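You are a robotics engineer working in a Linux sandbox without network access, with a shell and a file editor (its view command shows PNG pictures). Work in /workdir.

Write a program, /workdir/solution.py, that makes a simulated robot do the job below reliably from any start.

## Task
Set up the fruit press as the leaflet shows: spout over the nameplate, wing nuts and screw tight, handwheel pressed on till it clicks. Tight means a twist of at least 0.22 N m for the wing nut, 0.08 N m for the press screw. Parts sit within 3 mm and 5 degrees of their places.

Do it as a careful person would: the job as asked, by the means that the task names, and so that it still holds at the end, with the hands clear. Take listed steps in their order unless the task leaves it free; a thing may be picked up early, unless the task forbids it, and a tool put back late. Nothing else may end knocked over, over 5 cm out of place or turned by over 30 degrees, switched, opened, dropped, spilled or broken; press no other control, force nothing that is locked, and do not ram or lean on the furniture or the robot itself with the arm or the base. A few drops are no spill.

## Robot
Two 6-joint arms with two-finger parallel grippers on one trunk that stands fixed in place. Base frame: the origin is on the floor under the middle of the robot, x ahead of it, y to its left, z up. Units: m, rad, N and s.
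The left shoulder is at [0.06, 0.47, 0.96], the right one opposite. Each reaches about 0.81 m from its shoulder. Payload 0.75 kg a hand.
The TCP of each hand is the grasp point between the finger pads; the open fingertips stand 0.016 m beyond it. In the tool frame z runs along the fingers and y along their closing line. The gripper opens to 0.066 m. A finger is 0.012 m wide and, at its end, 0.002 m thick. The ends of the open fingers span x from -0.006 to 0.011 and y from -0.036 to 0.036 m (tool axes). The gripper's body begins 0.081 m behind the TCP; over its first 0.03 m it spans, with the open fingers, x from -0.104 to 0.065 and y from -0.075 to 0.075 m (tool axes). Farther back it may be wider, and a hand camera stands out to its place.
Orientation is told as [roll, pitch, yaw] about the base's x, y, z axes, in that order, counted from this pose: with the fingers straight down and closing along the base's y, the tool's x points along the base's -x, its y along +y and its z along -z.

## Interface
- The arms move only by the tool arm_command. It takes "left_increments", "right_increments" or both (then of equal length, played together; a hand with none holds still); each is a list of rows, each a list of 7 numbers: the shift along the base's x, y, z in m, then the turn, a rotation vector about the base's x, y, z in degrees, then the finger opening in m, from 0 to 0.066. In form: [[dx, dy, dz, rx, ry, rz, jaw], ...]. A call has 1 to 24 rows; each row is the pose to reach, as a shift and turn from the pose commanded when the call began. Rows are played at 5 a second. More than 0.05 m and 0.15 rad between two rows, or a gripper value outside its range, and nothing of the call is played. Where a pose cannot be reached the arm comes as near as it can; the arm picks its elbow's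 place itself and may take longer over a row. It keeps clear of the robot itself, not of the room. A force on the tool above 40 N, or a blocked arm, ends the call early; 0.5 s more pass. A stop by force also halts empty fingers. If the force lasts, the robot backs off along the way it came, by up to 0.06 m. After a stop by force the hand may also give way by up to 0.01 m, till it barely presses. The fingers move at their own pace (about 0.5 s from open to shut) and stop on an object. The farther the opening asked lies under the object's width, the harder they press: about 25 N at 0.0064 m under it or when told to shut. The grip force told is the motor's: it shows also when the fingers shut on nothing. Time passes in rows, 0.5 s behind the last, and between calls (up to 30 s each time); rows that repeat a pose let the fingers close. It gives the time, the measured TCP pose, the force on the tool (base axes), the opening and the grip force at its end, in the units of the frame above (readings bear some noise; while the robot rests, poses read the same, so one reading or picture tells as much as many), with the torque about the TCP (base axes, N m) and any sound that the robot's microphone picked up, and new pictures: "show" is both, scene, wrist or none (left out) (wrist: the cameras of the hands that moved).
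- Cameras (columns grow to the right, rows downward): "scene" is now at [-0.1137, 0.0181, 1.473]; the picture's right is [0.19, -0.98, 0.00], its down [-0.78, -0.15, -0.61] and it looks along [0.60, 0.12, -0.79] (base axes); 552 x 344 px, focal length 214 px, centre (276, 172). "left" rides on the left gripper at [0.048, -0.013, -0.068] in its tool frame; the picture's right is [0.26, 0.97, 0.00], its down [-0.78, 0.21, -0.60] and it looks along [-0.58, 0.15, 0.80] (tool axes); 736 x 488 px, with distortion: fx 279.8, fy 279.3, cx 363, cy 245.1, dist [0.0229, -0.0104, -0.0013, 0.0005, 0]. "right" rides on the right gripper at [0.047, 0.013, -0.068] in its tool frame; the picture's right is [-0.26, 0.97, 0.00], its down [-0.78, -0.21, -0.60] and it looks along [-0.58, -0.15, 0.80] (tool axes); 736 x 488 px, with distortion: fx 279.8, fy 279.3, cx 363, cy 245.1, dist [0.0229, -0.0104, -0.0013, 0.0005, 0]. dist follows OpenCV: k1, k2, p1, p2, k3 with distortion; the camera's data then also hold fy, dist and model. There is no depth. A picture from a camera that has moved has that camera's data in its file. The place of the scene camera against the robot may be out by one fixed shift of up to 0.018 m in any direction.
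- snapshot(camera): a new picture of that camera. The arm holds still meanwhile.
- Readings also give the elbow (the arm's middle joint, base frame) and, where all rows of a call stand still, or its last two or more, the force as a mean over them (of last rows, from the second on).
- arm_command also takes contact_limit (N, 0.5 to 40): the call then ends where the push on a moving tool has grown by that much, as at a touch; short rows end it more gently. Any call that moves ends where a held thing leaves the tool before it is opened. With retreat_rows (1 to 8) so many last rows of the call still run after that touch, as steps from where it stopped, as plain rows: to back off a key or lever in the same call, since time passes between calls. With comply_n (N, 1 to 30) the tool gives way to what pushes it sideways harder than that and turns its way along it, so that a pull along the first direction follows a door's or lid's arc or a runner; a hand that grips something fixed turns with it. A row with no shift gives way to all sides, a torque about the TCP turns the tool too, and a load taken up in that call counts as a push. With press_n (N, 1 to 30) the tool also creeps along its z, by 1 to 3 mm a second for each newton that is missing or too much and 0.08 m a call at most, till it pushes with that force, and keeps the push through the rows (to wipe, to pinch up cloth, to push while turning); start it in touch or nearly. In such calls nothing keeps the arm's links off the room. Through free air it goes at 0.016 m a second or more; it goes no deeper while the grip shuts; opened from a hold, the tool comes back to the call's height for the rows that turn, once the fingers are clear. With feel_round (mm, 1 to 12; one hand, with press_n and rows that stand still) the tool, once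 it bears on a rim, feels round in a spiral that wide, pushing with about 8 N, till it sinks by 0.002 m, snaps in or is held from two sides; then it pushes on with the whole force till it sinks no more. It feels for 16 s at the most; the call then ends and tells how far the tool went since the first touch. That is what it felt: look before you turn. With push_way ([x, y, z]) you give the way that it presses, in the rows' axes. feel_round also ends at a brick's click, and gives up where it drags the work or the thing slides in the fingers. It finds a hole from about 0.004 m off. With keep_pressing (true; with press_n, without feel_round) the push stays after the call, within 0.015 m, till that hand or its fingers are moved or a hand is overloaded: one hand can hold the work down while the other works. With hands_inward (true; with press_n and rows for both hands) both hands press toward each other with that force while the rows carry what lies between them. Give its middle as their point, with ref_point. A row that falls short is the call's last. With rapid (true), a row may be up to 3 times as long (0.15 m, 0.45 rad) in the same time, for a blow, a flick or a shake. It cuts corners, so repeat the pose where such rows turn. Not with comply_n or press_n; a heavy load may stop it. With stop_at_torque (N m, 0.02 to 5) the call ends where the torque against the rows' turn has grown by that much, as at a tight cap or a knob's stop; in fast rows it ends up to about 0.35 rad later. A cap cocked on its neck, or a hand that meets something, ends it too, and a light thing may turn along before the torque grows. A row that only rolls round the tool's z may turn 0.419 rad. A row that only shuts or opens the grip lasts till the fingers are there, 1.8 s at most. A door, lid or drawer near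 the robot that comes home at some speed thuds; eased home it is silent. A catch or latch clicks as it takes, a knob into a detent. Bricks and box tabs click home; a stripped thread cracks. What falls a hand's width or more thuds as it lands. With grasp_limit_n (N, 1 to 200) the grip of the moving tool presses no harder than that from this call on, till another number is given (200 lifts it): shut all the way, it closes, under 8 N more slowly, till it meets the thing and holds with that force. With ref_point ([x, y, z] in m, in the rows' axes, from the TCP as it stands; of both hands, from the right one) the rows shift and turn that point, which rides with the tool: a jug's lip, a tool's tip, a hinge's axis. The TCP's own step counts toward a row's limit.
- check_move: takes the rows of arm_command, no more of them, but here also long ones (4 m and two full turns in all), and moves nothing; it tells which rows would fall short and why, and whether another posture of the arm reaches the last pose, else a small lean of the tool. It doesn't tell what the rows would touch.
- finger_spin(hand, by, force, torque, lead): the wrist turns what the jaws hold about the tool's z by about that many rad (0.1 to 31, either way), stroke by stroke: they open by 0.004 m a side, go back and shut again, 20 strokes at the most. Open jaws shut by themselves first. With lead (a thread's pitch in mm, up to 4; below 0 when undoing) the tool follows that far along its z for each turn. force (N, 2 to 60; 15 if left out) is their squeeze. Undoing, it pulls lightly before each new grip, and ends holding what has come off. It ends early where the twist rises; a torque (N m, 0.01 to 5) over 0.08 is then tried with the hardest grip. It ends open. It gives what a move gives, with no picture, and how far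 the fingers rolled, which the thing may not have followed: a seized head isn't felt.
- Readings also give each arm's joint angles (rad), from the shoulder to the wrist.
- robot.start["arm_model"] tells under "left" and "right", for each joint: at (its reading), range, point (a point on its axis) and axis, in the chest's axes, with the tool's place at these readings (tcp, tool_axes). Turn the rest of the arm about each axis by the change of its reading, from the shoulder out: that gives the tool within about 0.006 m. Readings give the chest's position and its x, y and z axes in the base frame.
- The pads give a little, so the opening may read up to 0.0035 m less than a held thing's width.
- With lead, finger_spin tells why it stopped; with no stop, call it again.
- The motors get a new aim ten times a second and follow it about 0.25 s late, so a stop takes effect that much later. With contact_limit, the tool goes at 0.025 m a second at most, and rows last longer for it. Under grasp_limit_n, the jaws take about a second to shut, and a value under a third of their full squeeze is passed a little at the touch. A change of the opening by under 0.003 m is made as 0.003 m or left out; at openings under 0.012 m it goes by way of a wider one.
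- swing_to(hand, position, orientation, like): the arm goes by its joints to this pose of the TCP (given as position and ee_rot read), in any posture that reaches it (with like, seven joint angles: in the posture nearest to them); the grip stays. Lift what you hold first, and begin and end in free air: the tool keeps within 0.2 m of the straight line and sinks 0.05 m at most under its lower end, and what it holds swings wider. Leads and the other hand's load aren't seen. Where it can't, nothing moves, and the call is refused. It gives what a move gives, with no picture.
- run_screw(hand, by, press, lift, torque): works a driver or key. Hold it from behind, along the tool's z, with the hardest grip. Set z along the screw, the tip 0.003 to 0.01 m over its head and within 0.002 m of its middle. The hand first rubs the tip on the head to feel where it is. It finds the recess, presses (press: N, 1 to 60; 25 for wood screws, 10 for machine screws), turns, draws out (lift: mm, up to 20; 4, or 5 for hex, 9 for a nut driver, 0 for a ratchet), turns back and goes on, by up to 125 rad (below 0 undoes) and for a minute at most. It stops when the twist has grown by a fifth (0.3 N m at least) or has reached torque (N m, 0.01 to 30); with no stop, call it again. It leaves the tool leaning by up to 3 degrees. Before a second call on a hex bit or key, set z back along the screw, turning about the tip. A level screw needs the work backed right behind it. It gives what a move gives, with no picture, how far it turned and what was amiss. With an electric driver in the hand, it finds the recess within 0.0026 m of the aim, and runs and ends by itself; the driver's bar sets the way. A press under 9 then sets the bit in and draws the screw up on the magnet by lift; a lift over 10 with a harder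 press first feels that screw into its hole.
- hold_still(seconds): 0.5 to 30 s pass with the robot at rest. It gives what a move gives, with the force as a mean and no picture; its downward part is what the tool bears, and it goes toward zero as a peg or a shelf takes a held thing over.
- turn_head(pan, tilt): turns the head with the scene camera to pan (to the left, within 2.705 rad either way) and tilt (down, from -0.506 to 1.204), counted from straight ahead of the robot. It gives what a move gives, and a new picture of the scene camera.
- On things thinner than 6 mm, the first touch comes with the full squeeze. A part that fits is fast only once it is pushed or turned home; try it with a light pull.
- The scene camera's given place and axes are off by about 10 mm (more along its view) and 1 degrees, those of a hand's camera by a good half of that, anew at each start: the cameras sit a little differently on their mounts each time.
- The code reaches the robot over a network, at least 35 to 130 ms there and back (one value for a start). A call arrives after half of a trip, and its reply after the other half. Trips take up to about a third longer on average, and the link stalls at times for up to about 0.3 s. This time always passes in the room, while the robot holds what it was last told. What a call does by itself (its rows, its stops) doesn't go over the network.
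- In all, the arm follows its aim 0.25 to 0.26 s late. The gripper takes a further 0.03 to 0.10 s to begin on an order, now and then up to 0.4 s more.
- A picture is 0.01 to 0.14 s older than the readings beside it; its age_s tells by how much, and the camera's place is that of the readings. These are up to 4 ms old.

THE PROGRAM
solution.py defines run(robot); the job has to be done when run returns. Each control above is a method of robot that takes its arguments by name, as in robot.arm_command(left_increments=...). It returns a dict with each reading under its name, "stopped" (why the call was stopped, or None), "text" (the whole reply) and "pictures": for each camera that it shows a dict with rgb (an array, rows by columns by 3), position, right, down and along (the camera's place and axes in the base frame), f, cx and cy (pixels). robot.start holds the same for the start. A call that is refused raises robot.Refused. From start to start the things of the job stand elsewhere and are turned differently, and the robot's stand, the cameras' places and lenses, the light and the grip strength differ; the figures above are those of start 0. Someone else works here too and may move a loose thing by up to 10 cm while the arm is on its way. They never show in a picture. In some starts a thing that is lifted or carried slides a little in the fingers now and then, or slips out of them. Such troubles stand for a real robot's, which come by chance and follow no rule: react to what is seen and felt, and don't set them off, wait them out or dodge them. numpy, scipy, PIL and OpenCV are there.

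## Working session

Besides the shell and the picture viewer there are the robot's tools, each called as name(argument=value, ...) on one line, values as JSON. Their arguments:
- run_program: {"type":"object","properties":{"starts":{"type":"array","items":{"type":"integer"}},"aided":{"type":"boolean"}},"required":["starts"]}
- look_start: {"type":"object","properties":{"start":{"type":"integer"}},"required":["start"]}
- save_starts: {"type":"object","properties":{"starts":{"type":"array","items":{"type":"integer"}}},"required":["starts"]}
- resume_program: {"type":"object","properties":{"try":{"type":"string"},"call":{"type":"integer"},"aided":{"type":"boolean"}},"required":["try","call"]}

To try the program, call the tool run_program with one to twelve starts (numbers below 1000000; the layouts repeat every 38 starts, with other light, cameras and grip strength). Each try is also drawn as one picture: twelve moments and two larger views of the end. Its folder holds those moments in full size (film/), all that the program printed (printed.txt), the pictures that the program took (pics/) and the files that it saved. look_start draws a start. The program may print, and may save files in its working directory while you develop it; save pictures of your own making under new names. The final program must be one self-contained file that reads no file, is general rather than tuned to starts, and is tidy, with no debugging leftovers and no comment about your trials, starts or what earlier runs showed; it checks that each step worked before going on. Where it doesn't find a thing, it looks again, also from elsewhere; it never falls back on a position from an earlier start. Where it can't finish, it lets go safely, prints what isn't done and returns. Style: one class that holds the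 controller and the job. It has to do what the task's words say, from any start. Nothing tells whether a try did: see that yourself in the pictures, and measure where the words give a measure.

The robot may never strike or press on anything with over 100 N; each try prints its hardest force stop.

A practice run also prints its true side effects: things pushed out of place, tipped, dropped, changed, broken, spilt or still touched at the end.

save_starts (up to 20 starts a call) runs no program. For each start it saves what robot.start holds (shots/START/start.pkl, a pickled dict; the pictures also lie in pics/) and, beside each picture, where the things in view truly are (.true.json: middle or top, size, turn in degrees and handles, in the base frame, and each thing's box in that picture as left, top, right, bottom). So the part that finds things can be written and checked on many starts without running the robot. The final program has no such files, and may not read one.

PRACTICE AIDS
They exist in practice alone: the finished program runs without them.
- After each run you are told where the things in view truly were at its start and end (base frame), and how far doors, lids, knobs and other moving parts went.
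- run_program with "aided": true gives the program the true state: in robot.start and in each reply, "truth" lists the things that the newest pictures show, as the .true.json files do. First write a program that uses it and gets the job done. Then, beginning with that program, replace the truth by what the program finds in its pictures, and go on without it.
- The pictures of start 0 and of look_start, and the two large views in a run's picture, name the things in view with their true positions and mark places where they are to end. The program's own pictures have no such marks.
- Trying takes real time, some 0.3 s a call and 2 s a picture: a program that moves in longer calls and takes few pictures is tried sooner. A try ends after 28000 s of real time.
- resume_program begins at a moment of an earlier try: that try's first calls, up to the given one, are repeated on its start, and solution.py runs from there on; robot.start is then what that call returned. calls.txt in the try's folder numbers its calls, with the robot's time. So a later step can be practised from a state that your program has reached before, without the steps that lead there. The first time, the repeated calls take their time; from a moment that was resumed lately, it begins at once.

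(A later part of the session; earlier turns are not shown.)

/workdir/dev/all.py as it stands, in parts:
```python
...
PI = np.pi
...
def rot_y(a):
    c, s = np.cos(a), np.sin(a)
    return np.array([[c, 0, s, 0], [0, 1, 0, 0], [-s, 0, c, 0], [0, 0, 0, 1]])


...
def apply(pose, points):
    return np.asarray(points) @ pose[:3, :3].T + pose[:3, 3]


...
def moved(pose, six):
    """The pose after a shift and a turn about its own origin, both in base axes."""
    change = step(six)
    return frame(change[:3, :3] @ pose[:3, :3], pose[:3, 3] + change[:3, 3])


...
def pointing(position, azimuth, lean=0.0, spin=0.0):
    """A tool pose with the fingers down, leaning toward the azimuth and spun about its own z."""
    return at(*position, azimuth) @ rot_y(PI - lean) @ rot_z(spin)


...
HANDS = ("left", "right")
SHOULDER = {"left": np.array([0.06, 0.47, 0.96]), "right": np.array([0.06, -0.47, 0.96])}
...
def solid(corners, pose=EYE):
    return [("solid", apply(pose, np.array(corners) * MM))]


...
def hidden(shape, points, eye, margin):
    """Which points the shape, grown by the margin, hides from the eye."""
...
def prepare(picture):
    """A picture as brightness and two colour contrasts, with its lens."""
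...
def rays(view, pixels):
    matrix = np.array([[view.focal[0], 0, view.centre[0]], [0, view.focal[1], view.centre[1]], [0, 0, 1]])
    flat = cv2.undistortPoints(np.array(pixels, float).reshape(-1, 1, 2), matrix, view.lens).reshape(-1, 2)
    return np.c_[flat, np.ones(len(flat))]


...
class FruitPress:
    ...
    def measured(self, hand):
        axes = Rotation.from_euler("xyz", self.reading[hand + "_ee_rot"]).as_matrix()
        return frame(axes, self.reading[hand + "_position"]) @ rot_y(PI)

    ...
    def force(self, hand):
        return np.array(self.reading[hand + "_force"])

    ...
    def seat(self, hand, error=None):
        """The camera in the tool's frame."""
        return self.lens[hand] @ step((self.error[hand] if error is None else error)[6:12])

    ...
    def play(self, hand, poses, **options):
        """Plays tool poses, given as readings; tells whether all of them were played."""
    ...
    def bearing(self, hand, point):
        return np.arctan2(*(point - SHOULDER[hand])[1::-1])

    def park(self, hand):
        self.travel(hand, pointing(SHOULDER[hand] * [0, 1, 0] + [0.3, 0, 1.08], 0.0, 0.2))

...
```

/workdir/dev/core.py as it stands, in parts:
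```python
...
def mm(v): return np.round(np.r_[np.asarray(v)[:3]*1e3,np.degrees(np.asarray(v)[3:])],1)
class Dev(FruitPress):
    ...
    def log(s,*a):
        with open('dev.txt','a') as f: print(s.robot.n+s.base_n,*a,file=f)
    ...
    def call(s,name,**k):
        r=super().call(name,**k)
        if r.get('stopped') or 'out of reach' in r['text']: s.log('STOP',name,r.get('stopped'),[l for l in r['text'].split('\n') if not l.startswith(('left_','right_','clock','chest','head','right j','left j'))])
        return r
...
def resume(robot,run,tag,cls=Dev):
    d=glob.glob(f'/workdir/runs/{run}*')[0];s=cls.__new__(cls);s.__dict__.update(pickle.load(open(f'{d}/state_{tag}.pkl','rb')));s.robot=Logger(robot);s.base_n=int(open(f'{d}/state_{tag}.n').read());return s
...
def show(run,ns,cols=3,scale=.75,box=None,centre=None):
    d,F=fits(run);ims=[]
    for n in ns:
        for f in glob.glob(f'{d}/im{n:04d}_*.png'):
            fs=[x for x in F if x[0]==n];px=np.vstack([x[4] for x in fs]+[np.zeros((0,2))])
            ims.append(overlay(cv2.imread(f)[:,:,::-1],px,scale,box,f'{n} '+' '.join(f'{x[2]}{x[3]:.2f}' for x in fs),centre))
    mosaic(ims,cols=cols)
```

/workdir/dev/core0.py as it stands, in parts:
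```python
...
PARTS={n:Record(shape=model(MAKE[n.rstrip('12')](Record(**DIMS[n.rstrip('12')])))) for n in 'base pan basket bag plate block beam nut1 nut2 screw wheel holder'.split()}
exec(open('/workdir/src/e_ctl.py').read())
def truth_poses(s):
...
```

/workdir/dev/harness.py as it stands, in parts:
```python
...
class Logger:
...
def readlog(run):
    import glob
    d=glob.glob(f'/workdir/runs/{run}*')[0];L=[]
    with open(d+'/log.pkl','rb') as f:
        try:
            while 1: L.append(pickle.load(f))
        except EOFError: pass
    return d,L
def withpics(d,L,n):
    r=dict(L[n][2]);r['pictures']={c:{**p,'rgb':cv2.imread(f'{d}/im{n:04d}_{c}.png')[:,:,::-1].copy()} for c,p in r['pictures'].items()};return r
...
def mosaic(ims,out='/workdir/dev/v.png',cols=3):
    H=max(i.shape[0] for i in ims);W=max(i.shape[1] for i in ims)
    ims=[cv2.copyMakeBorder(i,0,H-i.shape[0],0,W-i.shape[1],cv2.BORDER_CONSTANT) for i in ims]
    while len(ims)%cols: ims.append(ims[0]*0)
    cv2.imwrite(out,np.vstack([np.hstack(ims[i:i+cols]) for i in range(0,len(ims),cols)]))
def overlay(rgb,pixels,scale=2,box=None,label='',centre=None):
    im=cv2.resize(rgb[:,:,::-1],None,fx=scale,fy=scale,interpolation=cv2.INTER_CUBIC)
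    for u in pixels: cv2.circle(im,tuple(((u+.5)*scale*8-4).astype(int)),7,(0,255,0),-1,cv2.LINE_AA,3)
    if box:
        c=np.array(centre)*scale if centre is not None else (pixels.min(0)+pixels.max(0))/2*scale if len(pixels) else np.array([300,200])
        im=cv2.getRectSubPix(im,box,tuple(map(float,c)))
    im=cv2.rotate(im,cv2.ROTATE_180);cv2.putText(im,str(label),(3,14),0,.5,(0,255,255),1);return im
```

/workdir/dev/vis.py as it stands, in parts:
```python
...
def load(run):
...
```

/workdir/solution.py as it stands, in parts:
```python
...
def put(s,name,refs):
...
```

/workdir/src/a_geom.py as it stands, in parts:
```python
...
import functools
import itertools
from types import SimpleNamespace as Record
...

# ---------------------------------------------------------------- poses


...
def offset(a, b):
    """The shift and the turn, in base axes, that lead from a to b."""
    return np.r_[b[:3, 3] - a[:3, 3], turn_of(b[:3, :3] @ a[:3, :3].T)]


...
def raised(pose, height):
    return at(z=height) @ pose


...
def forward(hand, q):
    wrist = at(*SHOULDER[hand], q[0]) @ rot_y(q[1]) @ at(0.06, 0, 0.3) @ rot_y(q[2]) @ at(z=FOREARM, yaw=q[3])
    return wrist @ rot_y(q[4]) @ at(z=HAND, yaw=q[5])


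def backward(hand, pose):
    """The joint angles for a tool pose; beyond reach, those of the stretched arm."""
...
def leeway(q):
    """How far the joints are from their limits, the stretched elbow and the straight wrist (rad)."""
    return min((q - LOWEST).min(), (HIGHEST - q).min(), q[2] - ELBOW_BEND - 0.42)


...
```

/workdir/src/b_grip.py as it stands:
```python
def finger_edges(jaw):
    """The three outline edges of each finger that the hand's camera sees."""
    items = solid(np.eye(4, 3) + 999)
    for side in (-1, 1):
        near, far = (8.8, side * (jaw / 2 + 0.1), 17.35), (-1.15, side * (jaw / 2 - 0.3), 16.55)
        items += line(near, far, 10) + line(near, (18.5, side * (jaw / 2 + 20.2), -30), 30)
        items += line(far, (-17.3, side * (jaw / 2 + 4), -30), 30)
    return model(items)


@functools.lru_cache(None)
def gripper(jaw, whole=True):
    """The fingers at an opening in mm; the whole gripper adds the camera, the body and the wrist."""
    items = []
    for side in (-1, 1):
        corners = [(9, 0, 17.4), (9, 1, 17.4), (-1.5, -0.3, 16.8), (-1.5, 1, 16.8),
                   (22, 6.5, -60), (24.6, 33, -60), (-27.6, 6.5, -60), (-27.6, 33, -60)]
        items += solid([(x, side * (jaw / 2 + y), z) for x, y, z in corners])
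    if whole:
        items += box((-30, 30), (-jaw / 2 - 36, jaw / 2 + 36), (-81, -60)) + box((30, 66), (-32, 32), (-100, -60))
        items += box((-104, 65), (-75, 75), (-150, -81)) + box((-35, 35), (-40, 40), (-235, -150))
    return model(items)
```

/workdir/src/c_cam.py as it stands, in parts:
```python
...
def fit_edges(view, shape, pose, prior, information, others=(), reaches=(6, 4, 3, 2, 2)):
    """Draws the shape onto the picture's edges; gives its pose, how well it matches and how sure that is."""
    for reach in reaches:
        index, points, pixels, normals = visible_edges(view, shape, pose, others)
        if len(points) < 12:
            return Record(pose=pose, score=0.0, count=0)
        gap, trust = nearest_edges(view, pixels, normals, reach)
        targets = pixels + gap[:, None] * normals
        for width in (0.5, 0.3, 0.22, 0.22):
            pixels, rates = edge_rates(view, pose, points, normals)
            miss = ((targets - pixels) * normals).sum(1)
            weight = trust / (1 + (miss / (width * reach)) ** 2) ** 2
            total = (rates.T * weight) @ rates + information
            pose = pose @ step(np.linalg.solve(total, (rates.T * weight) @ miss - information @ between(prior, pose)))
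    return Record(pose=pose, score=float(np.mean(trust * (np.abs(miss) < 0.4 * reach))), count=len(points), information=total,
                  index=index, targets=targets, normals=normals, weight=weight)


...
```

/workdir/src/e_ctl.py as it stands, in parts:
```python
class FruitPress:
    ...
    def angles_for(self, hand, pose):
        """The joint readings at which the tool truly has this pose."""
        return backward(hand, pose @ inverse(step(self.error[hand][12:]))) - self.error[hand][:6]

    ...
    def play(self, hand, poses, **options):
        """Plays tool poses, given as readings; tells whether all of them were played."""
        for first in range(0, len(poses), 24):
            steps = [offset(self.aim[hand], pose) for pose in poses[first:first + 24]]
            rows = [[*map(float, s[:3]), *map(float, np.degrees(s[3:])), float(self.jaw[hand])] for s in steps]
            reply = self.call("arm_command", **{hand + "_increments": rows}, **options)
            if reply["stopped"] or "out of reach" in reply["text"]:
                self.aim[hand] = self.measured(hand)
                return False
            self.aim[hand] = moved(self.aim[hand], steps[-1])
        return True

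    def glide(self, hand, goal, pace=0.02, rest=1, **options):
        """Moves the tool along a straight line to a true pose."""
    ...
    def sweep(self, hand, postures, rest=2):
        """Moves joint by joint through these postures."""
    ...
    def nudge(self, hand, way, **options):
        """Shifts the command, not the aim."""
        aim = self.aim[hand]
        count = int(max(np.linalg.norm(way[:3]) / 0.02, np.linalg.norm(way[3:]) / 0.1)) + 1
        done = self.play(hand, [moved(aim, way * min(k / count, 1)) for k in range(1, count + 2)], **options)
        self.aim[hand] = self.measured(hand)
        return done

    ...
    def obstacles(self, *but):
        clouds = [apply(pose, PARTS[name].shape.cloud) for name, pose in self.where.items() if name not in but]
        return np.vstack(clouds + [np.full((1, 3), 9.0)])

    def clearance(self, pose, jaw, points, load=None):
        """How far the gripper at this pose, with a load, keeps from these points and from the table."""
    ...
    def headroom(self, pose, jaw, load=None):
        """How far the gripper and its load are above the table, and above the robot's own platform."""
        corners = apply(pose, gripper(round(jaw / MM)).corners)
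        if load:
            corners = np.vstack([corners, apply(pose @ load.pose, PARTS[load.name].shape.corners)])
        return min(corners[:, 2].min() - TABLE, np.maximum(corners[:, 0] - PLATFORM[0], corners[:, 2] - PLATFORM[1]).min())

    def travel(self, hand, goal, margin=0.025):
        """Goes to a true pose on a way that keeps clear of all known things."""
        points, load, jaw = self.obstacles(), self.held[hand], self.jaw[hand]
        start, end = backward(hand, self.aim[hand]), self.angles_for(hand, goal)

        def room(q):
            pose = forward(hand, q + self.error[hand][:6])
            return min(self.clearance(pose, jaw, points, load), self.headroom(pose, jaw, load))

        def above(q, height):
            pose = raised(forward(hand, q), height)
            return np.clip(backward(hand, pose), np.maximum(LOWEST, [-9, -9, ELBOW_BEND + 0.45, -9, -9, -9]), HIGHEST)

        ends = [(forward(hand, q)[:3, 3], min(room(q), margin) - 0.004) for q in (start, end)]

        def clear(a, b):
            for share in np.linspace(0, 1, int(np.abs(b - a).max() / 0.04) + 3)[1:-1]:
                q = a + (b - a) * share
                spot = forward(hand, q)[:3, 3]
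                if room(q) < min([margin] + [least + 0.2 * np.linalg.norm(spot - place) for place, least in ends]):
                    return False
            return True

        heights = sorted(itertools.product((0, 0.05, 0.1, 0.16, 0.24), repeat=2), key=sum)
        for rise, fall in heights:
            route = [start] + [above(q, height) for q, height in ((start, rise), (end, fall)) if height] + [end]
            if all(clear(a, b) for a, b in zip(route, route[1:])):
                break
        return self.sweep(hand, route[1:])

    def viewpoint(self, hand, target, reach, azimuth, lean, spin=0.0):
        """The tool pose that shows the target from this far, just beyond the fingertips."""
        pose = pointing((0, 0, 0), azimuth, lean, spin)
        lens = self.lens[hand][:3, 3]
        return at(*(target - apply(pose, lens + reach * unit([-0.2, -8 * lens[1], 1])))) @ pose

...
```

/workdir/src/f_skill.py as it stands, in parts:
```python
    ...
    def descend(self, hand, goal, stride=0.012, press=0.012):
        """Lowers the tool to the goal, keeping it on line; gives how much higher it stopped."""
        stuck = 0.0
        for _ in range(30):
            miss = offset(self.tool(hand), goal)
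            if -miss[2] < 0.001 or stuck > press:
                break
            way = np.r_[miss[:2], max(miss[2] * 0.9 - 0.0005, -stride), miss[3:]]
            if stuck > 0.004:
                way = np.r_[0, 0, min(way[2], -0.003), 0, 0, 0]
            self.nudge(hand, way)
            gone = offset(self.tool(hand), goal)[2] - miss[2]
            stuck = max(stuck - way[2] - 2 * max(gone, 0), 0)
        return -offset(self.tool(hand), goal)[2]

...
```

run_program(starts=[18], aided=true)

```text
start 18: the program crashed; ended at 122 s after 63 calls; force stops 0; side effects: none; picture: runs/011_start18/film.png
truly, at the start (base frame, m): press base middle [0.426, -0.032, 0.833], turned -95.0 degrees; juice pan middle [0.551, 0.318, 0.752], turned 83.0 degrees; slatted basket middle [0.321, -0.402, 0.775], turned 116.0 degrees; apple pulp bag middle [0.491, -0.27, 0.77], turned -98.0 degrees; pressing plate middle [0.364, 0.401, 0.763], turned -83.0 degrees; thrust block middle [0.279, 0.267, 0.753], turned 10.0 degrees; press beam middle [0.28, -0.022, 0.752], turned -94.0 degrees; wing nut middle [0.431, 0.173, 0.75], turned -161.0 degrees; wing nut middle [0.335, 0.144, 0.75], turned -70.0 degrees; press screw middle [0.549, -0.436, 0.751], turned 102.0 degrees; handwheel middle [0.313, -0.225, 0.75], turned -46.0 degrees; screw holder middle [0.396, -0.275, 0.765], turned -90.0 degrees; fruit press leaflet middle [0.707, -0.029, 0.873], turned -91.0 degrees
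truly, at the end (base frame, m): press base middle [0.373, -0.059, 0.833], turned -72.0 degrees; juice pan middle [0.462, 0.012, 0.777], turned -97.0 degrees; slatted basket middle [0.304, -0.455, 0.775], turned 117.0 degrees; apple pulp bag middle [0.491, -0.27, 0.77], turned -98.0 degrees; pressing plate middle [0.364, 0.401, 0.763], turned -83.0 degrees; thrust block middle [0.279, 0.267, 0.753], turned 10.0 degrees; press beam middle [0.254, -0.028, 0.752], turned -78.0 degrees; wing nut middle [0.335, 0.144, 0.75], turned -70.0 degrees; press screw middle [0.549, -0.436, 0.751], turned 102.0 degrees; handwheel middle [0.313, -0.225, 0.75], turned -46.0 degrees; screw holder middle [0.396, -0.275, 0.765], turned -90.0 degrees
mark cal 21; mark pan 61; lost basket
Traceback (most recent call last):
  File "solution.py", line 34, in run
    put(s,'pan',['base']);put(s,'basket',['base','pan']);put(s,'bag',['base','basket']);put(s,'plate',['base','basket']);put(s,'block',['base','plate'])
                                                         ~~~^^^^^^^^^^^^^^^^^^^^^^^^^^^
  File "solution.py", line 16, in put
    h=plan.hand;turn=inverse(seat())@plan.goal;s.log('PLAN',name,h,round(plan.cost,2),'lean',np.degrees(PI-tilt_of(plan.goal@plan.grasp)).round())
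      ^^^^^^^^^
AttributeError: 'NoneType' object has no attribute 'hand'
```

```bash
cd /workdir; cat runs/011*/dev.txt | cut -c1-260
```

```text
4 sight left base 0.86 415 2.0 True [ 2.6  4.  -3.4]
6 sight left base 0.96 260 1.8 True [2.6 0.5 1. ]
8 sight left base 0.89 347 1.9 True [-1.  -1.9  1.5]
11 sight left base 0.91 243 0.9 True [ 0.3 -0.9  0.2]
14 sight right base 0.84 419 1.4 True [0.3 1.7 0.7]
16 sight right base 0.85 379 0.9 True [-1.   0.2  0.3]
18 sight right base 0.94 299 1.3 True [-0.1 -0.2  0.4]
20 sight right base 0.96 249 1.0 True [-0.4  0.2  0.3]
21 MARK cal
21 PLAN pan left 0.85 lean 0.0
23 sight left pan 0.64 226 1.3 True [ 3.5 -3.7  0. ]
26 settle True 2 [-6.4  3.6  0.2  0.3  0.   0.2] -> [-0.2 -0.4 -0.1  0.2  0.1 -0.2]
27 sight left pan 0.52 164 0.7 True [ 0.1 -0.3 -0.1]
27 settle True 0 [-0.3 -0.2  0.1  0.2  0.2 -0.2] -> [-0.3 -0.2  0.1  0.2  0.2 -0.2]
30 descend 3 [-1.9  0.4 -2.8  0.1  0.4 -0.1] [-4.8  2.   0.8]
32 settle False 2 [-1.9  0.4 -2.8  0.1  0.4 -0.1] -> [ 0.4  1.1 -1.4  0.3  0.   0.3]
36 hold pan 0.55 91 [ 1.3 -1.6  0.3 -1.5 -0.6 -0.5] w 0.0037
37 STOP arm_command None ['left hand out of reach, approached as far as the arm can: row 19 (row 19: joint 5 at its end (1 is at the shoulder); short by 0.012 m and 0.105 rad)']
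38 hold pan 0.54 94 [ 1.1 -0.1 -0.7 -0.5 -0.9 -1.1] w 0.0037
38 sight left base 0.57 101 1.2 True [ 0.5 -0.6  0.9]
39 STOP arm_command stopped in row 18 (left hand): the arm was blocked (hand on something outside); the commanded pose is now the measured one ['stops so far: 1', 'stopped in row 18 (left hand): the arm was blocked (hand on something outside); the commanded po
40 STOP arm_command stopped in row 6 (left hand): the arm was blocked (hand on something outside); the commanded pose is now the measured one ['stops so far: 2', 'stopped in row 6 (left hand): the arm was blocked (hand on something outside); the commanded pose
41 STOP arm_command stopped in row 6 (left hand): the arm was blocked (hand on something outside); the commanded pose is now the measured one ['stops so far: 3', 'stopped in row 6 (left hand): the arm was blocked (hand on something outside); the commanded pose
42 STOP arm_command stopped in row 6 (left hand): the arm was blocked (hand on something outside); the commanded pose is now the measured one ['stops so far: 4', 'stopped in row 6 (left hand): the arm was blocked (hand on something outside); the commanded pose
43 STOP arm_command stopped in row 6 (left hand): the arm was blocked (hand on something outside); the commanded pose is now the measured one ['stops so far: 5', 'stopped in row 6 (left hand): the arm was blocked (hand on something outside); the commanded pose
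44 STOP arm_command stopped in row 6 (left hand): the arm was blocked (hand on something outside); the commanded pose is now the measured one ['stops so far: 6', 'stopped in row 6 (left hand): the arm was blocked (hand on something outside); the commanded pose
44 settle False 6 [ 83.4 172.5 128.2  25.6   6.4  92.3] -> [65.8 45.4 30.4 -1.  -2.7  2. ]
45 hold pan 0.48 85 [0. 0. 0. 0. 0. 0.] w 0.0033
45 sight left base 0.03 120 0.8 False [0. 0. 0.]
46 STOP arm_command stopped in row 6 (left hand): the arm was blocked (hand on something outside); the commanded pose is now the measured one ['stops so far: 7', 'stopped in row 6 (left hand): the arm was blocked (hand on something outside); the commanded pose
47 STOP arm_command stopped in row 6 (left hand): the arm was blocked (hand on something outside); the commanded pose is now the measured one ['stops so far: 8', 'stopped in row 6 (left hand): the arm was blocked (hand on something outside); the commanded pose
48 STOP arm_command stopped in row 6 (left hand): the arm was blocked (hand on something outside); the commanded pose is now the measured one ['stops so far: 9', 'stopped in row 6 (left hand): the arm was blocked (hand on something outside); the commanded pose
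49 STOP arm_command stopped in row 6 (left hand): the arm was blocked (hand on something outside); the commanded pose is now the measured one ['stops so far: 10', 'stopped in row 6 (left hand): the arm was blocked (hand on something outside); the commanded pos
50 STOP arm_command stopped in row 6 (left hand): the arm was blocked (hand on something outside); the commanded pose is now the measured one ['stops so far: 11', 'stopped in row 6 (left hand): the arm was blocked (hand on something outside); the commanded pos
51 STOP arm_command stopped in row 6 (left hand): the arm was blocked (hand on something outside); the commanded pose is now the measured one ['stops so far: 12', 'stopped in row 6 (left hand): the arm was blocked (hand on something outside); the commanded pos
51 settle False 6 [65.5 45.3 31.2 -1.  -2.6  2. ] -> [65.8 45.6 31.3 -1.  -2.5  2.3]
53 descend 2 [51.  39.2 48.3 -0.3 -1.5  1.7] [ 2.8 22.3 21.3]
54 hold pan 0.42 76 [0. 0. 0. 0. 0. 0.] w 0.0033
54 before release [-45.4  48.7  50.1   1.6  -0.2   1.7]
59 sight left base 0.07 222 0.6 False [0. 0. 0.]
59 sight left pan 0.12 131 1.5 False [0. 0. 0.]
59 SEATED pan [-45.4  48.7  50.1   1.6  -0.2   1.7]
61 MARK pan
61 PLAN basket right 0.12 lean 0.0
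63 sight right basket 0.07 166 2.3 False [0. 0. 0.]
```

```bash
cd /workdir; python - <<'E'
import sys; sys.path.insert(0,'/workdir/dev')
from core import *
d,L=readlog('011')
for n in (22,35,37,39,40): print(n,L[n][2]['left_joint angles'],len(L[n][1]['left_increments']))
show('011',[23,27,36],3,.8)
E
```

```text
22 [0.333, 0.885, 0.0, 0.958, 0.01, 1.332, 1.229] 17
35 [0.333, 0.981, 0.0, 0.869, 0.014, 1.328, 1.225] 2
37 [0.613, 0.979, 0.0, 0.454, 0.052, 2.185, 0.077] 24
39 [0.852, 0.866, 0.0, 0.939, -0.061, 1.354, -1.269] 18
40 [0.85, 0.853, 0.0, 0.96, -0.056, 1.321, -1.272] 6
```

View /workdir/dev/v.png

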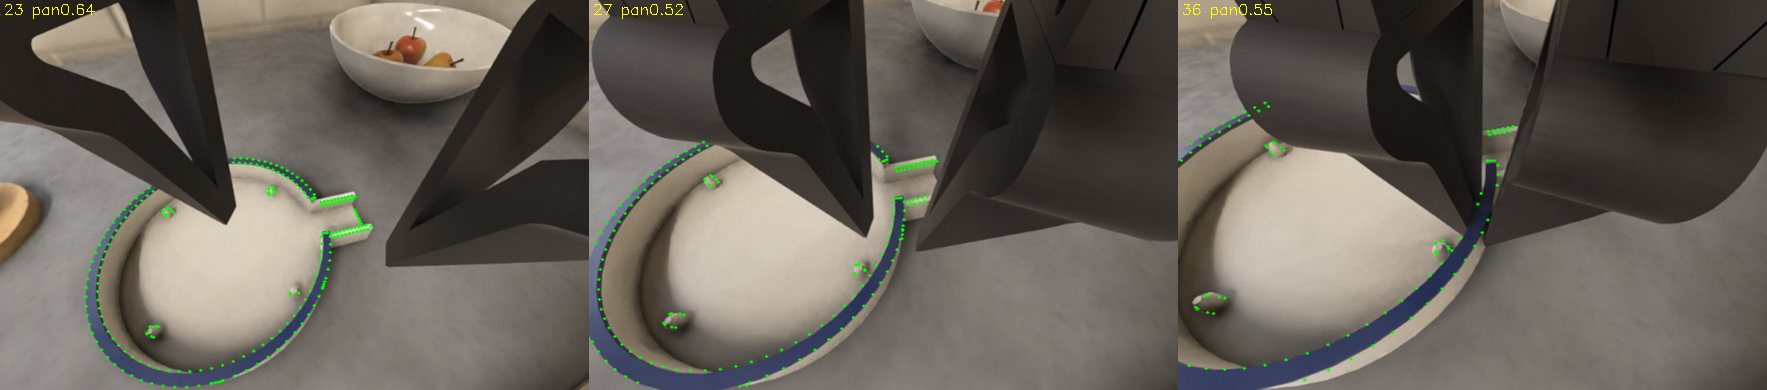

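```bash
cd /workdir; python - <<'E'
s=open('src/b_grip.py').read()
a=s.index("        corners = [(9, 0");b=s.index("    if whole")
s=s[:a]+'''        wedge = [(9, 0, 17.4), (9, 1, 17.4), (-1.5, -0.3, 16.8), (-1.5, 1, 16.8),
                 (22, 6.5, -60), (24.6, 33, -60), (-27.6, 6.5, -60), (-27.6, 33, -60)]
        knuckle = [(x, y, z) for y in (14, 43) for x, z in ((-12, -32), (17, -32), (24, -42), (24, -62), (-24, -62))]
        for corners in (wedge, knuckle):
            items += solid([(x, side * (jaw / 2 + y), z) for x, y, z in corners])
'''+s[b:].replace("(-jaw / 2 - 36, jaw / 2 + 36)","(-jaw / 2 - 42, jaw / 2 + 42)")
open('src/b_grip.py','w').write(s)
E
cat > dev/t7.py <<'E'
import sys; sys.path.insert(0,'/workdir/dev')
from core import *
d,L=readlog('011');s=resume.__globals__['FruitPress'].__new__(FruitPress);s.__dict__.update(pickle.load(open(d+'/state_cal.pkl','rb')));ims=[]
for n,jaw in((23,66),(27,20),(36,4)):
    v=prepare(withpics(d,L,n)['pictures']['left']);uv=np.mgrid[0:736:6,0:488:6].reshape(2,-1).T;C=s.seat('left')
    m=hidden(gripper(jaw,False),apply(C,rays(v,uv)*.3),C[:3,3],.0007);ims.append(overlay(v.rgb,uv[m].astype(float),.8))
mosaic(ims)
E
python dev/t7.py
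```

```text
(no output)
```

View /workdir/dev/v.png

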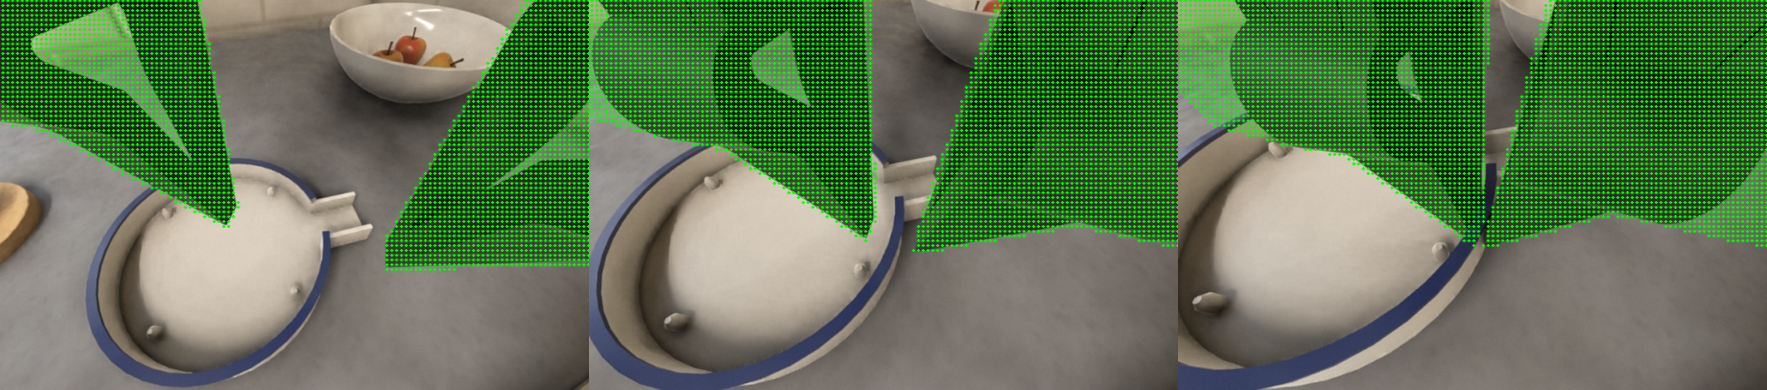

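```bash
cd /workdir; python - <<'E'
s=open('src/e_ctl.py').read()
a=s.index("    def travel(");b=s.index("    def viewpoint")
s=s[:a]+'''    def route(self, hand, start, end, margin):
        """Postures that lead from start to end past all known things, the shortest such way first."""
        points, load, jaw = self.obstacles(), self.held[hand], self.jaw[hand]

        def room(q):
            pose = forward(hand, q + self.error[hand][:6])
            return min(self.clearance(pose, jaw, points, load), self.headroom(pose, jaw, load))

        ends = [(forward(hand, q)[:3, 3], min(room(q), margin) - 0.003) for q in (start, end)]

        @functools.lru_cache(None)
        def clear(i, j):
            a, b = stops[i], stops[j]
            for share in np.linspace(0, 1, int(np.abs(b - a).max() / 0.03) + 2)[1:]:
                q = a + (b - a) * share
                spot = forward(hand, q)[:3, 3]
                if room(q) < min([margin] + [least + 0.15 * np.linalg.norm(spot - place) for place, least in ends]):
                    return False
            return True

        stops = [start, end]
        for q in (start, end):
            stops += [backward(hand, raised(forward(hand, q), height)) for height in (0.04, 0.09, 0.15)]
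            stops += [q + np.array([0, -lift, 0, 0, 0.3 * lift, 0]) for lift in (0.1, 0.2, 0.35)]
            stops += [q + np.array([0, -1.4 * fold, fold, 0, 0.4 * fold, 0]) for fold in (0.3, 0.6, 0.9)]
        stops = stops[:2] + [q for q in stops[2:] if leeway(q) > -0.05]
        poses = [forward(hand, q) for q in stops]
        queue, done = [(0.0, [0])], set()
        while queue:
            length, path = heapq.heappop(queue)
            if path[-1] in done or (len(path) > 1 and not clear(*path[-2:])):
                continue
            if path[-1] == 1:
                return [stops[i] for i in path[1:]]
            done.add(path[-1])
            for j in set(range(len(stops))) - done:
                way = offset(poses[path[-1]], poses[j])
                heapq.heappush(queue, (length + np.linalg.norm(way * [1, 1, 1, 0.1, 0.1, 0.1]) + 0.01, path + [j]))
        return None

    def travel(self, hand, goal):
        """Goes to a true pose on a way that keeps clear of all known things."""
        start, end = backward(hand, self.aim[hand]), self.angles_for(hand, goal)
        need(leeway(end) > -0.15, "a pose is out of reach")
        route = self.route(hand, start, end, 0.03) or self.route(hand, start, end, 0.012)
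        need(route, "no free way")
        need(self.sweep(hand, route), "the arm was stopped on its way")

'''+s[b:]
s=s.replace('''                return True
            self.nudge(hand, miss)
''','''                return True
            need(np.linalg.norm(miss[:3]) < 0.06 and self.nudge(hand, miss), "the hand does not get to its place")
''')
open('src/e_ctl.py','w').write(s)
s=open('src/a_geom.py').read()
s=s.replace("import itertools","import heapq\nimport itertools").replace('''# ---------------------------------------------------------------- poses
''','''
def need(condition, trouble):
    """Breaks off the present attempt unless the condition holds."""
    if not condition:
        raise RuntimeError(trouble)


# ---------------------------------------------------------------- poses
''')
open('src/a_geom.py','w').write(s)
s=open('src/c_cam.py').read()
s=s.replace('''    return Record(pose=pose, score=float(np.mean(trust * (np.abs(miss) < 0.4 * reach))), count''','''    slack = 0.4 * reach * np.maximum(1, 0.15 / apply(pose, points)[:, 2])
    return Record(pose=pose, score=float(np.mean(trust * (np.abs(miss) < slack))), count''')
open('src/c_cam.py','w').write(s)
s=open('src/f_skill.py').read()
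s=s.replace("max(miss[2] * 0.9 - 0.0005, -stride)","max(miss[2] * 0.7 - 0.0005, -stride)").replace("            self.nudge(hand, way)\n","            need(self.nudge(hand, way), \"the hand was stopped on its way down\")\n")
open('src/f_skill.py','w').write(s)
E
python - <<'E'
s=open('/workdir/solution.py').read()
a=s.index("    s=Dev(");b=s.index("    put(s,'pan'")
s=s[:a]+"    s=resume(robot,'011','cal');t0=time.time()\n"+s[b:]
open('/workdir/solution.py','w').write(s)
E
```

```text
(no output)
```

resume_program(try="runs/011_start18", call=21, aided=true)

```text
start 18: the program ran to its end; ended at 258 s after 161 calls; force stops 0; side effects: none; picture: runs/012_start18/film.png
truly, at the start (base frame, m): press base middle [0.426, -0.032, 0.833], turned -95.0 degrees; juice pan middle [0.551, 0.318, 0.752], turned 83.0 degrees; slatted basket middle [0.321, -0.402, 0.775], turned 116.0 degrees; apple pulp bag middle [0.491, -0.27, 0.77], turned -98.0 degrees; pressing plate middle [0.364, 0.401, 0.763], turned -83.0 degrees; thrust block middle [0.279, 0.267, 0.753], turned 10.0 degrees; press beam middle [0.28, -0.022, 0.752], turned -94.0 degrees; wing nut middle [0.431, 0.173, 0.75], turned -161.0 degrees; wing nut middle [0.335, 0.144, 0.75], turned -70.0 degrees; press screw middle [0.549, -0.436, 0.751], turned 102.0 degrees; handwheel middle [0.313, -0.225, 0.75], turned -46.0 degrees; screw holder middle [0.396, -0.275, 0.765], turned -90.0 degrees; fruit press leaflet middle [0.707, -0.029, 0.873], turned -91.0 degrees
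truly, at the end (base frame, m): press base middle [0.426, -0.032, 0.833], turned -95.0 degrees; juice pan middle [0.416, -0.033, 0.787], turned -96.0 degrees; slatted basket middle [0.303, -0.459, 0.775], turned 117.0 degrees; apple pulp bag middle [0.43, -0.032, 0.809], turned -97.0 degrees; pressing plate middle [0.43, -0.035, 0.845], turned -172.0 degrees; thrust block middle [0.428, -0.033, 0.871], turned 70.0 degrees; press beam middle [0.28, -0.022, 0.752], turned -94.0 degrees; wing nut middle [0.335, 0.144, 0.75], turned -70.0 degrees; press screw middle [0.549, -0.436, 0.751], turned 102.0 degrees; handwheel middle [0.313, -0.225, 0.75], turned -46.0 degrees; screw holder middle [0.396, -0.275, 0.765], turned -90.0 degrees
mark pan 57; lost basket
mark bag 109; mark plate 152; mark block 182; 211.22468423843384
```

```bash
cd /workdir; cat runs/012*/dev.txt | cut -c1-200; tail -3 runs/012*/calls.txt
```

```text
21 PLAN pan left 0.85 lean 0.0
23 sight left pan 0.65 222 1.3 True [ 3.1 -4.1 -0.2]
25 settle True 1 [-6.   3.1  1.1  0.4 -0.2  0.1] -> [ 0.1 -0.9 -1.4 -0.1 -0.2 -0.1]
26 sight left pan 0.62 159 1.4 True [ 0.4 -0.4  0.6]
26 settle True 0 [-0.3 -0.6 -2.  -0.1 -0.1 -0.2] -> [-0.3 -0.6 -2.  -0.1 -0.1 -0.2]
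29 descend 3 [ 0.2 -0.4  0.   0.1  0.1  0.1] [-4.5  0.6  1.4]
29 settle True 0 [ 0.2 -0.4  0.   0.1  0.1  0.1] -> [ 0.2 -0.4  0.   0.1  0.1  0.1]
33 hold pan 0.74 85 [ 0.  -0.  -1.2 -2.1 -1.9  1.5] w 0.0041
36 hold pan 0.75 86 [ 0.4 -0.1 -0.4 -0.3 -0.7 -0.2] w 0.0041
36 sight left base 0.86 25 0.9 True [ 0.2 -0.8  0.6]
40 settle True 4 [ 9.2  1.8 36.1  1.3  4.   0.4] -> [-0.5  0.2  0.1 -0.   0.1  0.1]
41 hold pan 0.59 86 [ 0.5 -0.8  0.3  1.1  2.2 -1. ] w 0.0037
41 sight left base 0.94 18 0.3 False [0. 0. 0.]
47 settle False 6 [-1.2 -0.4  0.8  2.1 -1.3 -0.9] -> [ 0.5  0.8  1.2 -0.2 -0.2  0.2]
49 descend 2 [ 2.8 -3.6 14.2 -1.3 -1.   0.1] [ 0.5 -1.4 -0.6]
50 hold pan 0.78 84 [-0.3  0.2 -0.4  0.4  0.5 -1. ] w 0.0037
50 before release [ 3.5  3.8 15.6  1.5 -0.7 -0.9]
55 sight left base 0.88 37 0.5 True [-0.2 -0.3  0.3]
55 sight left pan 0.42 164 3.1 False [0. 0. 0.]
55 SEATED pan [ 3.5  3.8 15.6  1.5 -0.7 -0.9]
57 MARK pan
57 PLAN basket right 0.12 lean 0.0
59 sight right basket 0.12 159 2.2 False [0. 0. 0.]
59 PLAN bag right 0.3 lean 6.0
61 sight right bag 0.99 101 1.2 True [ 0.6 -1.6 -1.2]
66 settle False 4 [-1.2  0.1  6.6  0.8  0.3  0.1] -> [-1.8 -0.9 -2.5 -0.3  0.4 -0.1]
67 sight right bag 0.9 95 0.5 True [-0.3  0.2  0. ]
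68 settle True 1 [-1.5 -1.2 -2.8 -0.3  0.4 -0.1] -> [ 1.1  0.4 -1.4  0.  -0.1  0.4]
72 descend 4 [-0.6 -0.5 -0.4 -0.1 -0.1 -0.1] [0.9 0.3 2.2]
72 settle True 0 [-0.6 -0.5 -0.4 -0.1 -0.1 -0.1] -> [-0.6 -0.5 -0.4 -0.1 -0.1 -0.1]
76 hold bag 0.97 63 [-0.1  0.5 -0.1  0.6  0.   0. ] w 0.017
78 hold bag 0.98 65 [ 0.1  0.4  0.1  1.3 -0.3 -0. ] w 0.017
78 sight right base 0.86 275 0.4 True [-0.1 -0.  -0.1]
78 sight right basket 0.0 0 0.0 False [0. 0. 0.]
84 settle False 6 [ 6.6  3.1 27.9  0.4 -3.5  0. ] -> [ 0.6  0.  -2.7 -0.1  0.2 -0.1]
85 hold bag 0.94 65 [-0.1 -0.1 -0.1 -0.5  0.2  0. ] w 0.017
85 sight right base 0.9 212 0.5 True [-0.2  0.  -0.1]
85 sight right basket 0.0 0 0.0 False [0. 0. 0.]
91 settle False 6 [ 1.1 -0.2 -2.7  0.1  0.7 -0. ] -> [ 1.3  0.6  4.8  0.4 -0.3 -0.1]
101 descend 10 [ 1.5  4.7  8.   1.  -0.9 -0.4] [-4.  -4.2 21.1]
102 hold bag 0.95 69 [ 1.6  1.   0.1  1.1 -1.2  0.1] w 0.0174
102 before release [-4.3  2.8  8.   1.9 -0.1 -0.4]
108 sight right base 0.89 218 0.4 True [-0.  0. -0.]
108 sight right bag 0.94 87 3.1 True [-0.4 -3.1 -3.8]
108 SEATED bag [-1.1  2.7  4.3  1.5 -3.6 -0.4]
109 MARK bag
109 PLAN plate left 1.11 lean 18.0
111 sight left plate 0.89 120 0.6 True [ 2.  -1.4 -0.1]
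114 settle True 2 [ 2.7 -2.6 23.8  2.5  1.6  0.9] -> [-0.9 -0.1 -1.2  0.1  0.2 -0.1]
115 sight left plate 0.82 127 0.6 True [ 0.3 -0.2 -0.3]
115 settle True 0 [-1.2  0.1 -1.   0.1  0.2 -0.1] -> [-1.2  0.1 -1.   0.1  0.2 -0.1]
119 descend 4 [-0.2 -0.1 -0.1 -0.3 -0.1  0.2] [-0.4  0.   2.2]
119 settle True 0 [-0.2 -0.1 -0.1 -0.3 -0.1  0.2] -> [-0.2 -0.1 -0.1 -0.3 -0.1  0.2]
122 hold plate 0.87 107 [-0.1 -0.1  0.4  0.3  0.2 -0. ] w 0.0411
125 hold plate 0.85 109 [ 0.3 -0.1 -4.5 -0.3 -1.1 -0. ] w 0.0411
125 sight left base 0.88 111 1.2 True [ 0.8 -0.9  0.2]
125 sight left basket 0.0 0 0.0 False [0. 0. 0.]
131 settle False 6 [ 5.   1.6 10.3 -0.6  2.   0.3] -> [ 0.6  0.8  1.2 -0.  -0.2  0. ]
132 hold plate 0.85 109 [-0.1  0.1 -0.   0.3  0.2  0. ] w 0.0411
132 sight left base 0.87 105 0.7 True [ 0.  -0.  -0.3]
132 sight left basket 0.0 0 0.0 False [0. 0. 0.]
136 settle True 4 [ 0.6  0.7  1.5 -0.3 -0.5 -0. ] -> [-0.  -0.1  0.2 -0.2 -0.   0. ]
144 descend 8 [ 4.  -2.6  3.  -1.4 -1.1  0.4] [-3.4  4.3 21.5]
145 hold plate 0.81 111 [ 1.6 -1.   5.7  1.7  0.4  0. ] w 0.0411
145 before release [-2.4  3.3  8.7  3.3  1.2  0.4]
151 sight left base 0.92 125 1.0 True [ 0.6 -0.5 -0. ]
151 sight left plate 0.82 118 0.9 True [-0.5 -0.1  0.7]
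151 SEATED plate [-1.9  3.2  9.3  4.4  2.   0.4]
152 MARK plate
152 PLAN block left 1.07 lean 18.0
154 sight left block 0.85 106 1.0 True [ 1.1  0.4 -1. ]
159 settle False 4 [ 0.7 -1.1 29.8 -2.1  2.4  0.1] -> [-0.1  0.3 -0.3  0.1  0.3 -0.1]
160 sight left block 0.91 106 0.5 True [ 0.3 -0.1 -0.1]
160 settle True 0 [-0.4  0.4 -0.6  0.2  0.3 -0.1] -> [-0.4  0.4 -0.6  0.2  0.3 -0.1]
163 descend 3 [-0.8  0.2  0.8 -0.   0.2 -0.1] [ 1.  -0.2  0.8]
163 settle True 0 [-0.8  0.2  0.8 -0.   0.2 -0.1] -> [-0.8  0.2  0.8 -0.   0.2 -0.1]
166 hold block 0.78 100 [-0.3 -0.8 -0.3  0.6  0.4 -0. ] w 0.0481
168 hold block 0.81 99 [ 0.4  0.9  0.3 -0.5 -0.2  0. ] w 0.0481
168 sight left base 0.89 55 1.1 True [ 0.6 -0.8  0.3]
168 sight left plate 0.79 66 0.4 True [ 0.   0.  -0.1]
170 settle True 2 [ 0.3  0.9  9.8  1.2 -0.8  0.5] -> [-0.2 -0.4  0.7 -0.2  0.2 -0.2]
171 hold block 0.8 99 [ 0.1  0.   0.  -0.  -0.1  0. ] w 0.0481
171 sight left base 0.85 46 0.3 True [ 0.1 -0.  -0. ]
171 sight left plate 0.95 55 0.7 True [0.1 0.2 0. ]
172 settle True 1 [-0.4 -0.5  0.8 -0.1  0.1 -0.2] -> [ 0.2 -0.   0.5 -0.1  0.1 -0.2]
175 descend 3 [ 3.  -2.3  8.9 -1.1 -0.8  0.2] [-0.9  1.4 15.8]
176 hold block 0.81 99 [-0.2 -0.3  0.1 -1.3  1.  -0. ] w 0.0481
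176 before release [-1.6 -4.4  9.  -2.4  1.7  0.1]
181 sight left base 0.93 72 0.8 True [ 0.3 -0.3  0.1]
181 sight left block 0.95 106 1.2 True [-1.5  1.5 -0.6]
181 SEATED block [-0.7 -2.5  8.5 -3.2  2.2  0.1]
182 MARK block
180 252.7 s arm_command
181 252.8 s snapshot
182 258.0 s arm_command
```

```bash
cd /workdir; cp solution.py dev/exp_put.py; cat > solution.py <<'E'
import sys; sys.path.insert(0,'/workdir/dev')
from core import *
def run(robot):
    s=Dev(Logger(robot));t0=time.time();rng=np.random.default_rng(0);rec=[]
    for h in HANDS:
        sg=np.sign(SHOULDER[h][1]);P=pointing((.3,.47*sg,1.08),0,.2)
        r=s.call('swing_to',hand=h,position=list(P[:3,3]),orientation=list(Rotation.from_matrix((P@rot_y(PI))[:3,:3]).as_euler('xyz')));s.aim[h]=P
        s.log(r['clock'],mm(offset(P,s.measured(h))),[l for l in r['text'].split('\n') if not l.startswith(('left_','right_','clock','chest','head','right j','left j'))])
    for h in HANDS:
        sg=np.sign(SHOULDER[h][1])
        for p,lean in(((.42,.11*sg,.99),.1),((.36,.35*sg,.9),0)):
            p=np.array(p);P=pointing(p,s.bearing(h,p),lean,.5);s.travel(h,P)
            for k in range(22):
                q0=backward(h,s.measured(h));Q=moved(P,np.r_[rng.uniform(-1,1,3)*[.012,.012,.03],rng.uniform(-1,1,3)*.03])
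                s.play(h,[moved(s.aim[h],offset(s.aim[h],Q)*t) for t in(.5,1,1)]);rec.append((h,p[2],q0,backward(h,Q),backward(h,s.measured(h)),s.force(h)))
        s.park(h)
    pickle.dump(rec,open('rec.pkl','wb'));print(time.time()-t0)
E
```

```text
(no output)
```

run_program(starts=[3,16,25], aided=true)

```text
start 3: the program ran to its end; ended at 127 s after 96 calls; force stops 0; side effects: none; picture: runs/013_start3/film.png
truly, at the start (base frame, m): press base middle [0.472, -0.047, 0.833], turned -94.0 degrees; juice pan middle [0.5, 0.214, 0.752], turned -94.0 degrees; slatted basket middle [0.543, -0.264, 0.775], turned -104.0 degrees; apple pulp bag middle [0.608, -0.479, 0.77], turned -80.0 degrees; pressing plate middle [0.306, 0.26, 0.763], turned -142.0 degrees; thrust block middle [0.513, 0.42, 0.753], turned 62.0 degrees; press beam middle [0.319, 0.003, 0.752], turned -87.0 degrees; wing nut middle [0.393, -0.245, 0.75], turned 51.0 degrees; wing nut middle [0.336, -0.397, 0.75], turned 137.0 degrees; press screw middle [0.279, -0.245, 0.751], turned 129.0 degrees; handwheel middle [0.315, -0.487, 0.75], turned -1.0 degrees; screw holder middle [0.396, -0.325, 0.765], turned -90.0 degrees
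truly, at the end (base frame, m): press base middle [0.472, -0.047, 0.833], turned -94.0 degrees; juice pan middle [0.5, 0.214, 0.752], turned -94.0 degrees; slatted basket middle [0.543, -0.264, 0.775], turned -104.0 degrees; apple pulp bag middle [0.608, -0.479, 0.77], turned -80.0 degrees; pressing plate middle [0.306, 0.26, 0.763], turned -142.0 degrees; thrust block middle [0.513, 0.42, 0.753], turned 62.0 degrees; press beam middle [0.319, 0.003, 0.752], turned -87.0 degrees; wing nut middle [0.393, -0.245, 0.75], turned 51.0 degrees; wing nut middle [0.336, -0.397, 0.75], turned 137.0 degrees; press screw middle [0.279, -0.245, 0.751], turned 129.0 degrees; handwheel middle [0.315, -0.487, 0.75], turned -1.0 degrees; screw holder middle [0.396, -0.325, 0.765], turned -90.0 degrees
80.8839499950409

start 16: the program ran to its end; ended at 131 s after 96 calls; force stops 0; side effects: none; picture: runs/013_start16/film.png
truly, at the start (base frame, m): press base middle [0.466, 0.028, 0.833], turned -91.0 degrees; juice pan middle [0.574, 0.345, 0.752], turned 2.0 degrees; slatted basket middle [0.618, -0.191, 0.775], turned 106.0 degrees; apple pulp bag middle [0.646, -0.415, 0.77], turned 122.0 degrees; pressing plate middle [0.441, 0.507, 0.763], turned -134.0 degrees; thrust block middle [0.453, 0.241, 0.753], turned 67.0 degrees; press beam middle [0.333, 0.062, 0.752], turned 94.0 degrees; wing nut middle [0.399, -0.144, 0.75], turned -135.0 degrees; wing nut middle [0.606, 0.049, 0.75], turned -29.0 degrees; press screw middle [0.444, -0.398, 0.751], turned -164.0 degrees; handwheel middle [0.368, -0.231, 0.75], turned 56.0 degrees; screw holder middle [0.446, -0.275, 0.765], turned -90.0 degrees
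truly, at the end (base frame, m): press base middle [0.466, 0.028, 0.833], turned -91.0 degrees; juice pan middle [0.574, 0.345, 0.752], turned 2.0 degrees; slatted basket middle [0.618, -0.191, 0.775], turned 106.0 degrees; apple pulp bag middle [0.646, -0.415, 0.77], turned 122.0 degrees; pressing plate middle [0.441, 0.507, 0.763], turned -134.0 degrees; thrust block middle [0.453, 0.241, 0.753], turned 67.0 degrees; press beam middle [0.333, 0.062, 0.752], turned 94.0 degrees; wing nut middle [0.399, -0.144, 0.75], turned -135.0 degrees; wing nut middle [0.606, 0.049, 0.75], turned -29.0 degrees; press screw middle [0.444, -0.398, 0.751], turned -164.0 degrees; handwheel middle [0.368, -0.231, 0.75], turned 56.0 degrees; screw holder middle [0.446, -0.275, 0.765], turned -90.0 degrees
82.15891909599304

start 25: the program ran to its end; ended at 126 s after 96 calls; force stops 0; side effects: none; picture: runs/013_start25/film.png
truly, at the start (base frame, m): press base middle [0.425, -0.075, 0.833], turned -95.0 degrees; juice pan middle [0.485, 0.218, 0.752], turned -99.0 degrees; slatted basket middle [0.496, -0.316, 0.775], turned -65.0 degrees; apple pulp bag middle [0.304, -0.56, 0.77], turned -78.0 degrees; pressing plate middle [0.295, 0.404, 0.763], turned -40.0 degrees; thrust block middle [0.339, 0.179, 0.753], turned -141.0 degrees; press beam middle [0.246, -0.101, 0.752], turned -113.0 degrees; wing nut middle [0.227, 0.085, 0.75], turned -32.0 degrees; press screw middle [0.282, -0.401, 0.751], turned 75.0 degrees; handwheel middle [0.264, -0.282, 0.75], turned -110.0 degrees; screw holder middle [0.346, -0.375, 0.765], turned -90.0 degrees; fruit press leaflet middle [0.717, -0.073, 0.873], turned -93.0 degrees
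truly, at the end (base frame, m): press base middle [0.425, -0.075, 0.833], turned -95.0 degrees; juice pan middle [0.485, 0.218, 0.752], turned -99.0 degrees; slatted basket middle [0.496, -0.316, 0.775], turned -65.0 degrees; apple pulp bag middle [0.304, -0.56, 0.77], turned -78.0 degrees; pressing plate middle [0.295, 0.404, 0.763], turned -40.0 degrees; thrust block middle [0.339, 0.179, 0.753], turned -141.0 degrees; press beam middle [0.246, -0.101, 0.752], turned -113.0 degrees; wing nut middle [0.227, 0.085, 0.75], turned -32.0 degrees; wing nut middle [0.559, -0.082, 0.75], turned 126.0 degrees; press screw middle [0.282, -0.401, 0.751], turned 75.0 degrees; handwheel middle [0.264, -0.282, 0.75], turned -110.0 degrees; screw holder middle [0.346, -0.375, 0.765], turned -90.0 degrees
82.72221684455872
```

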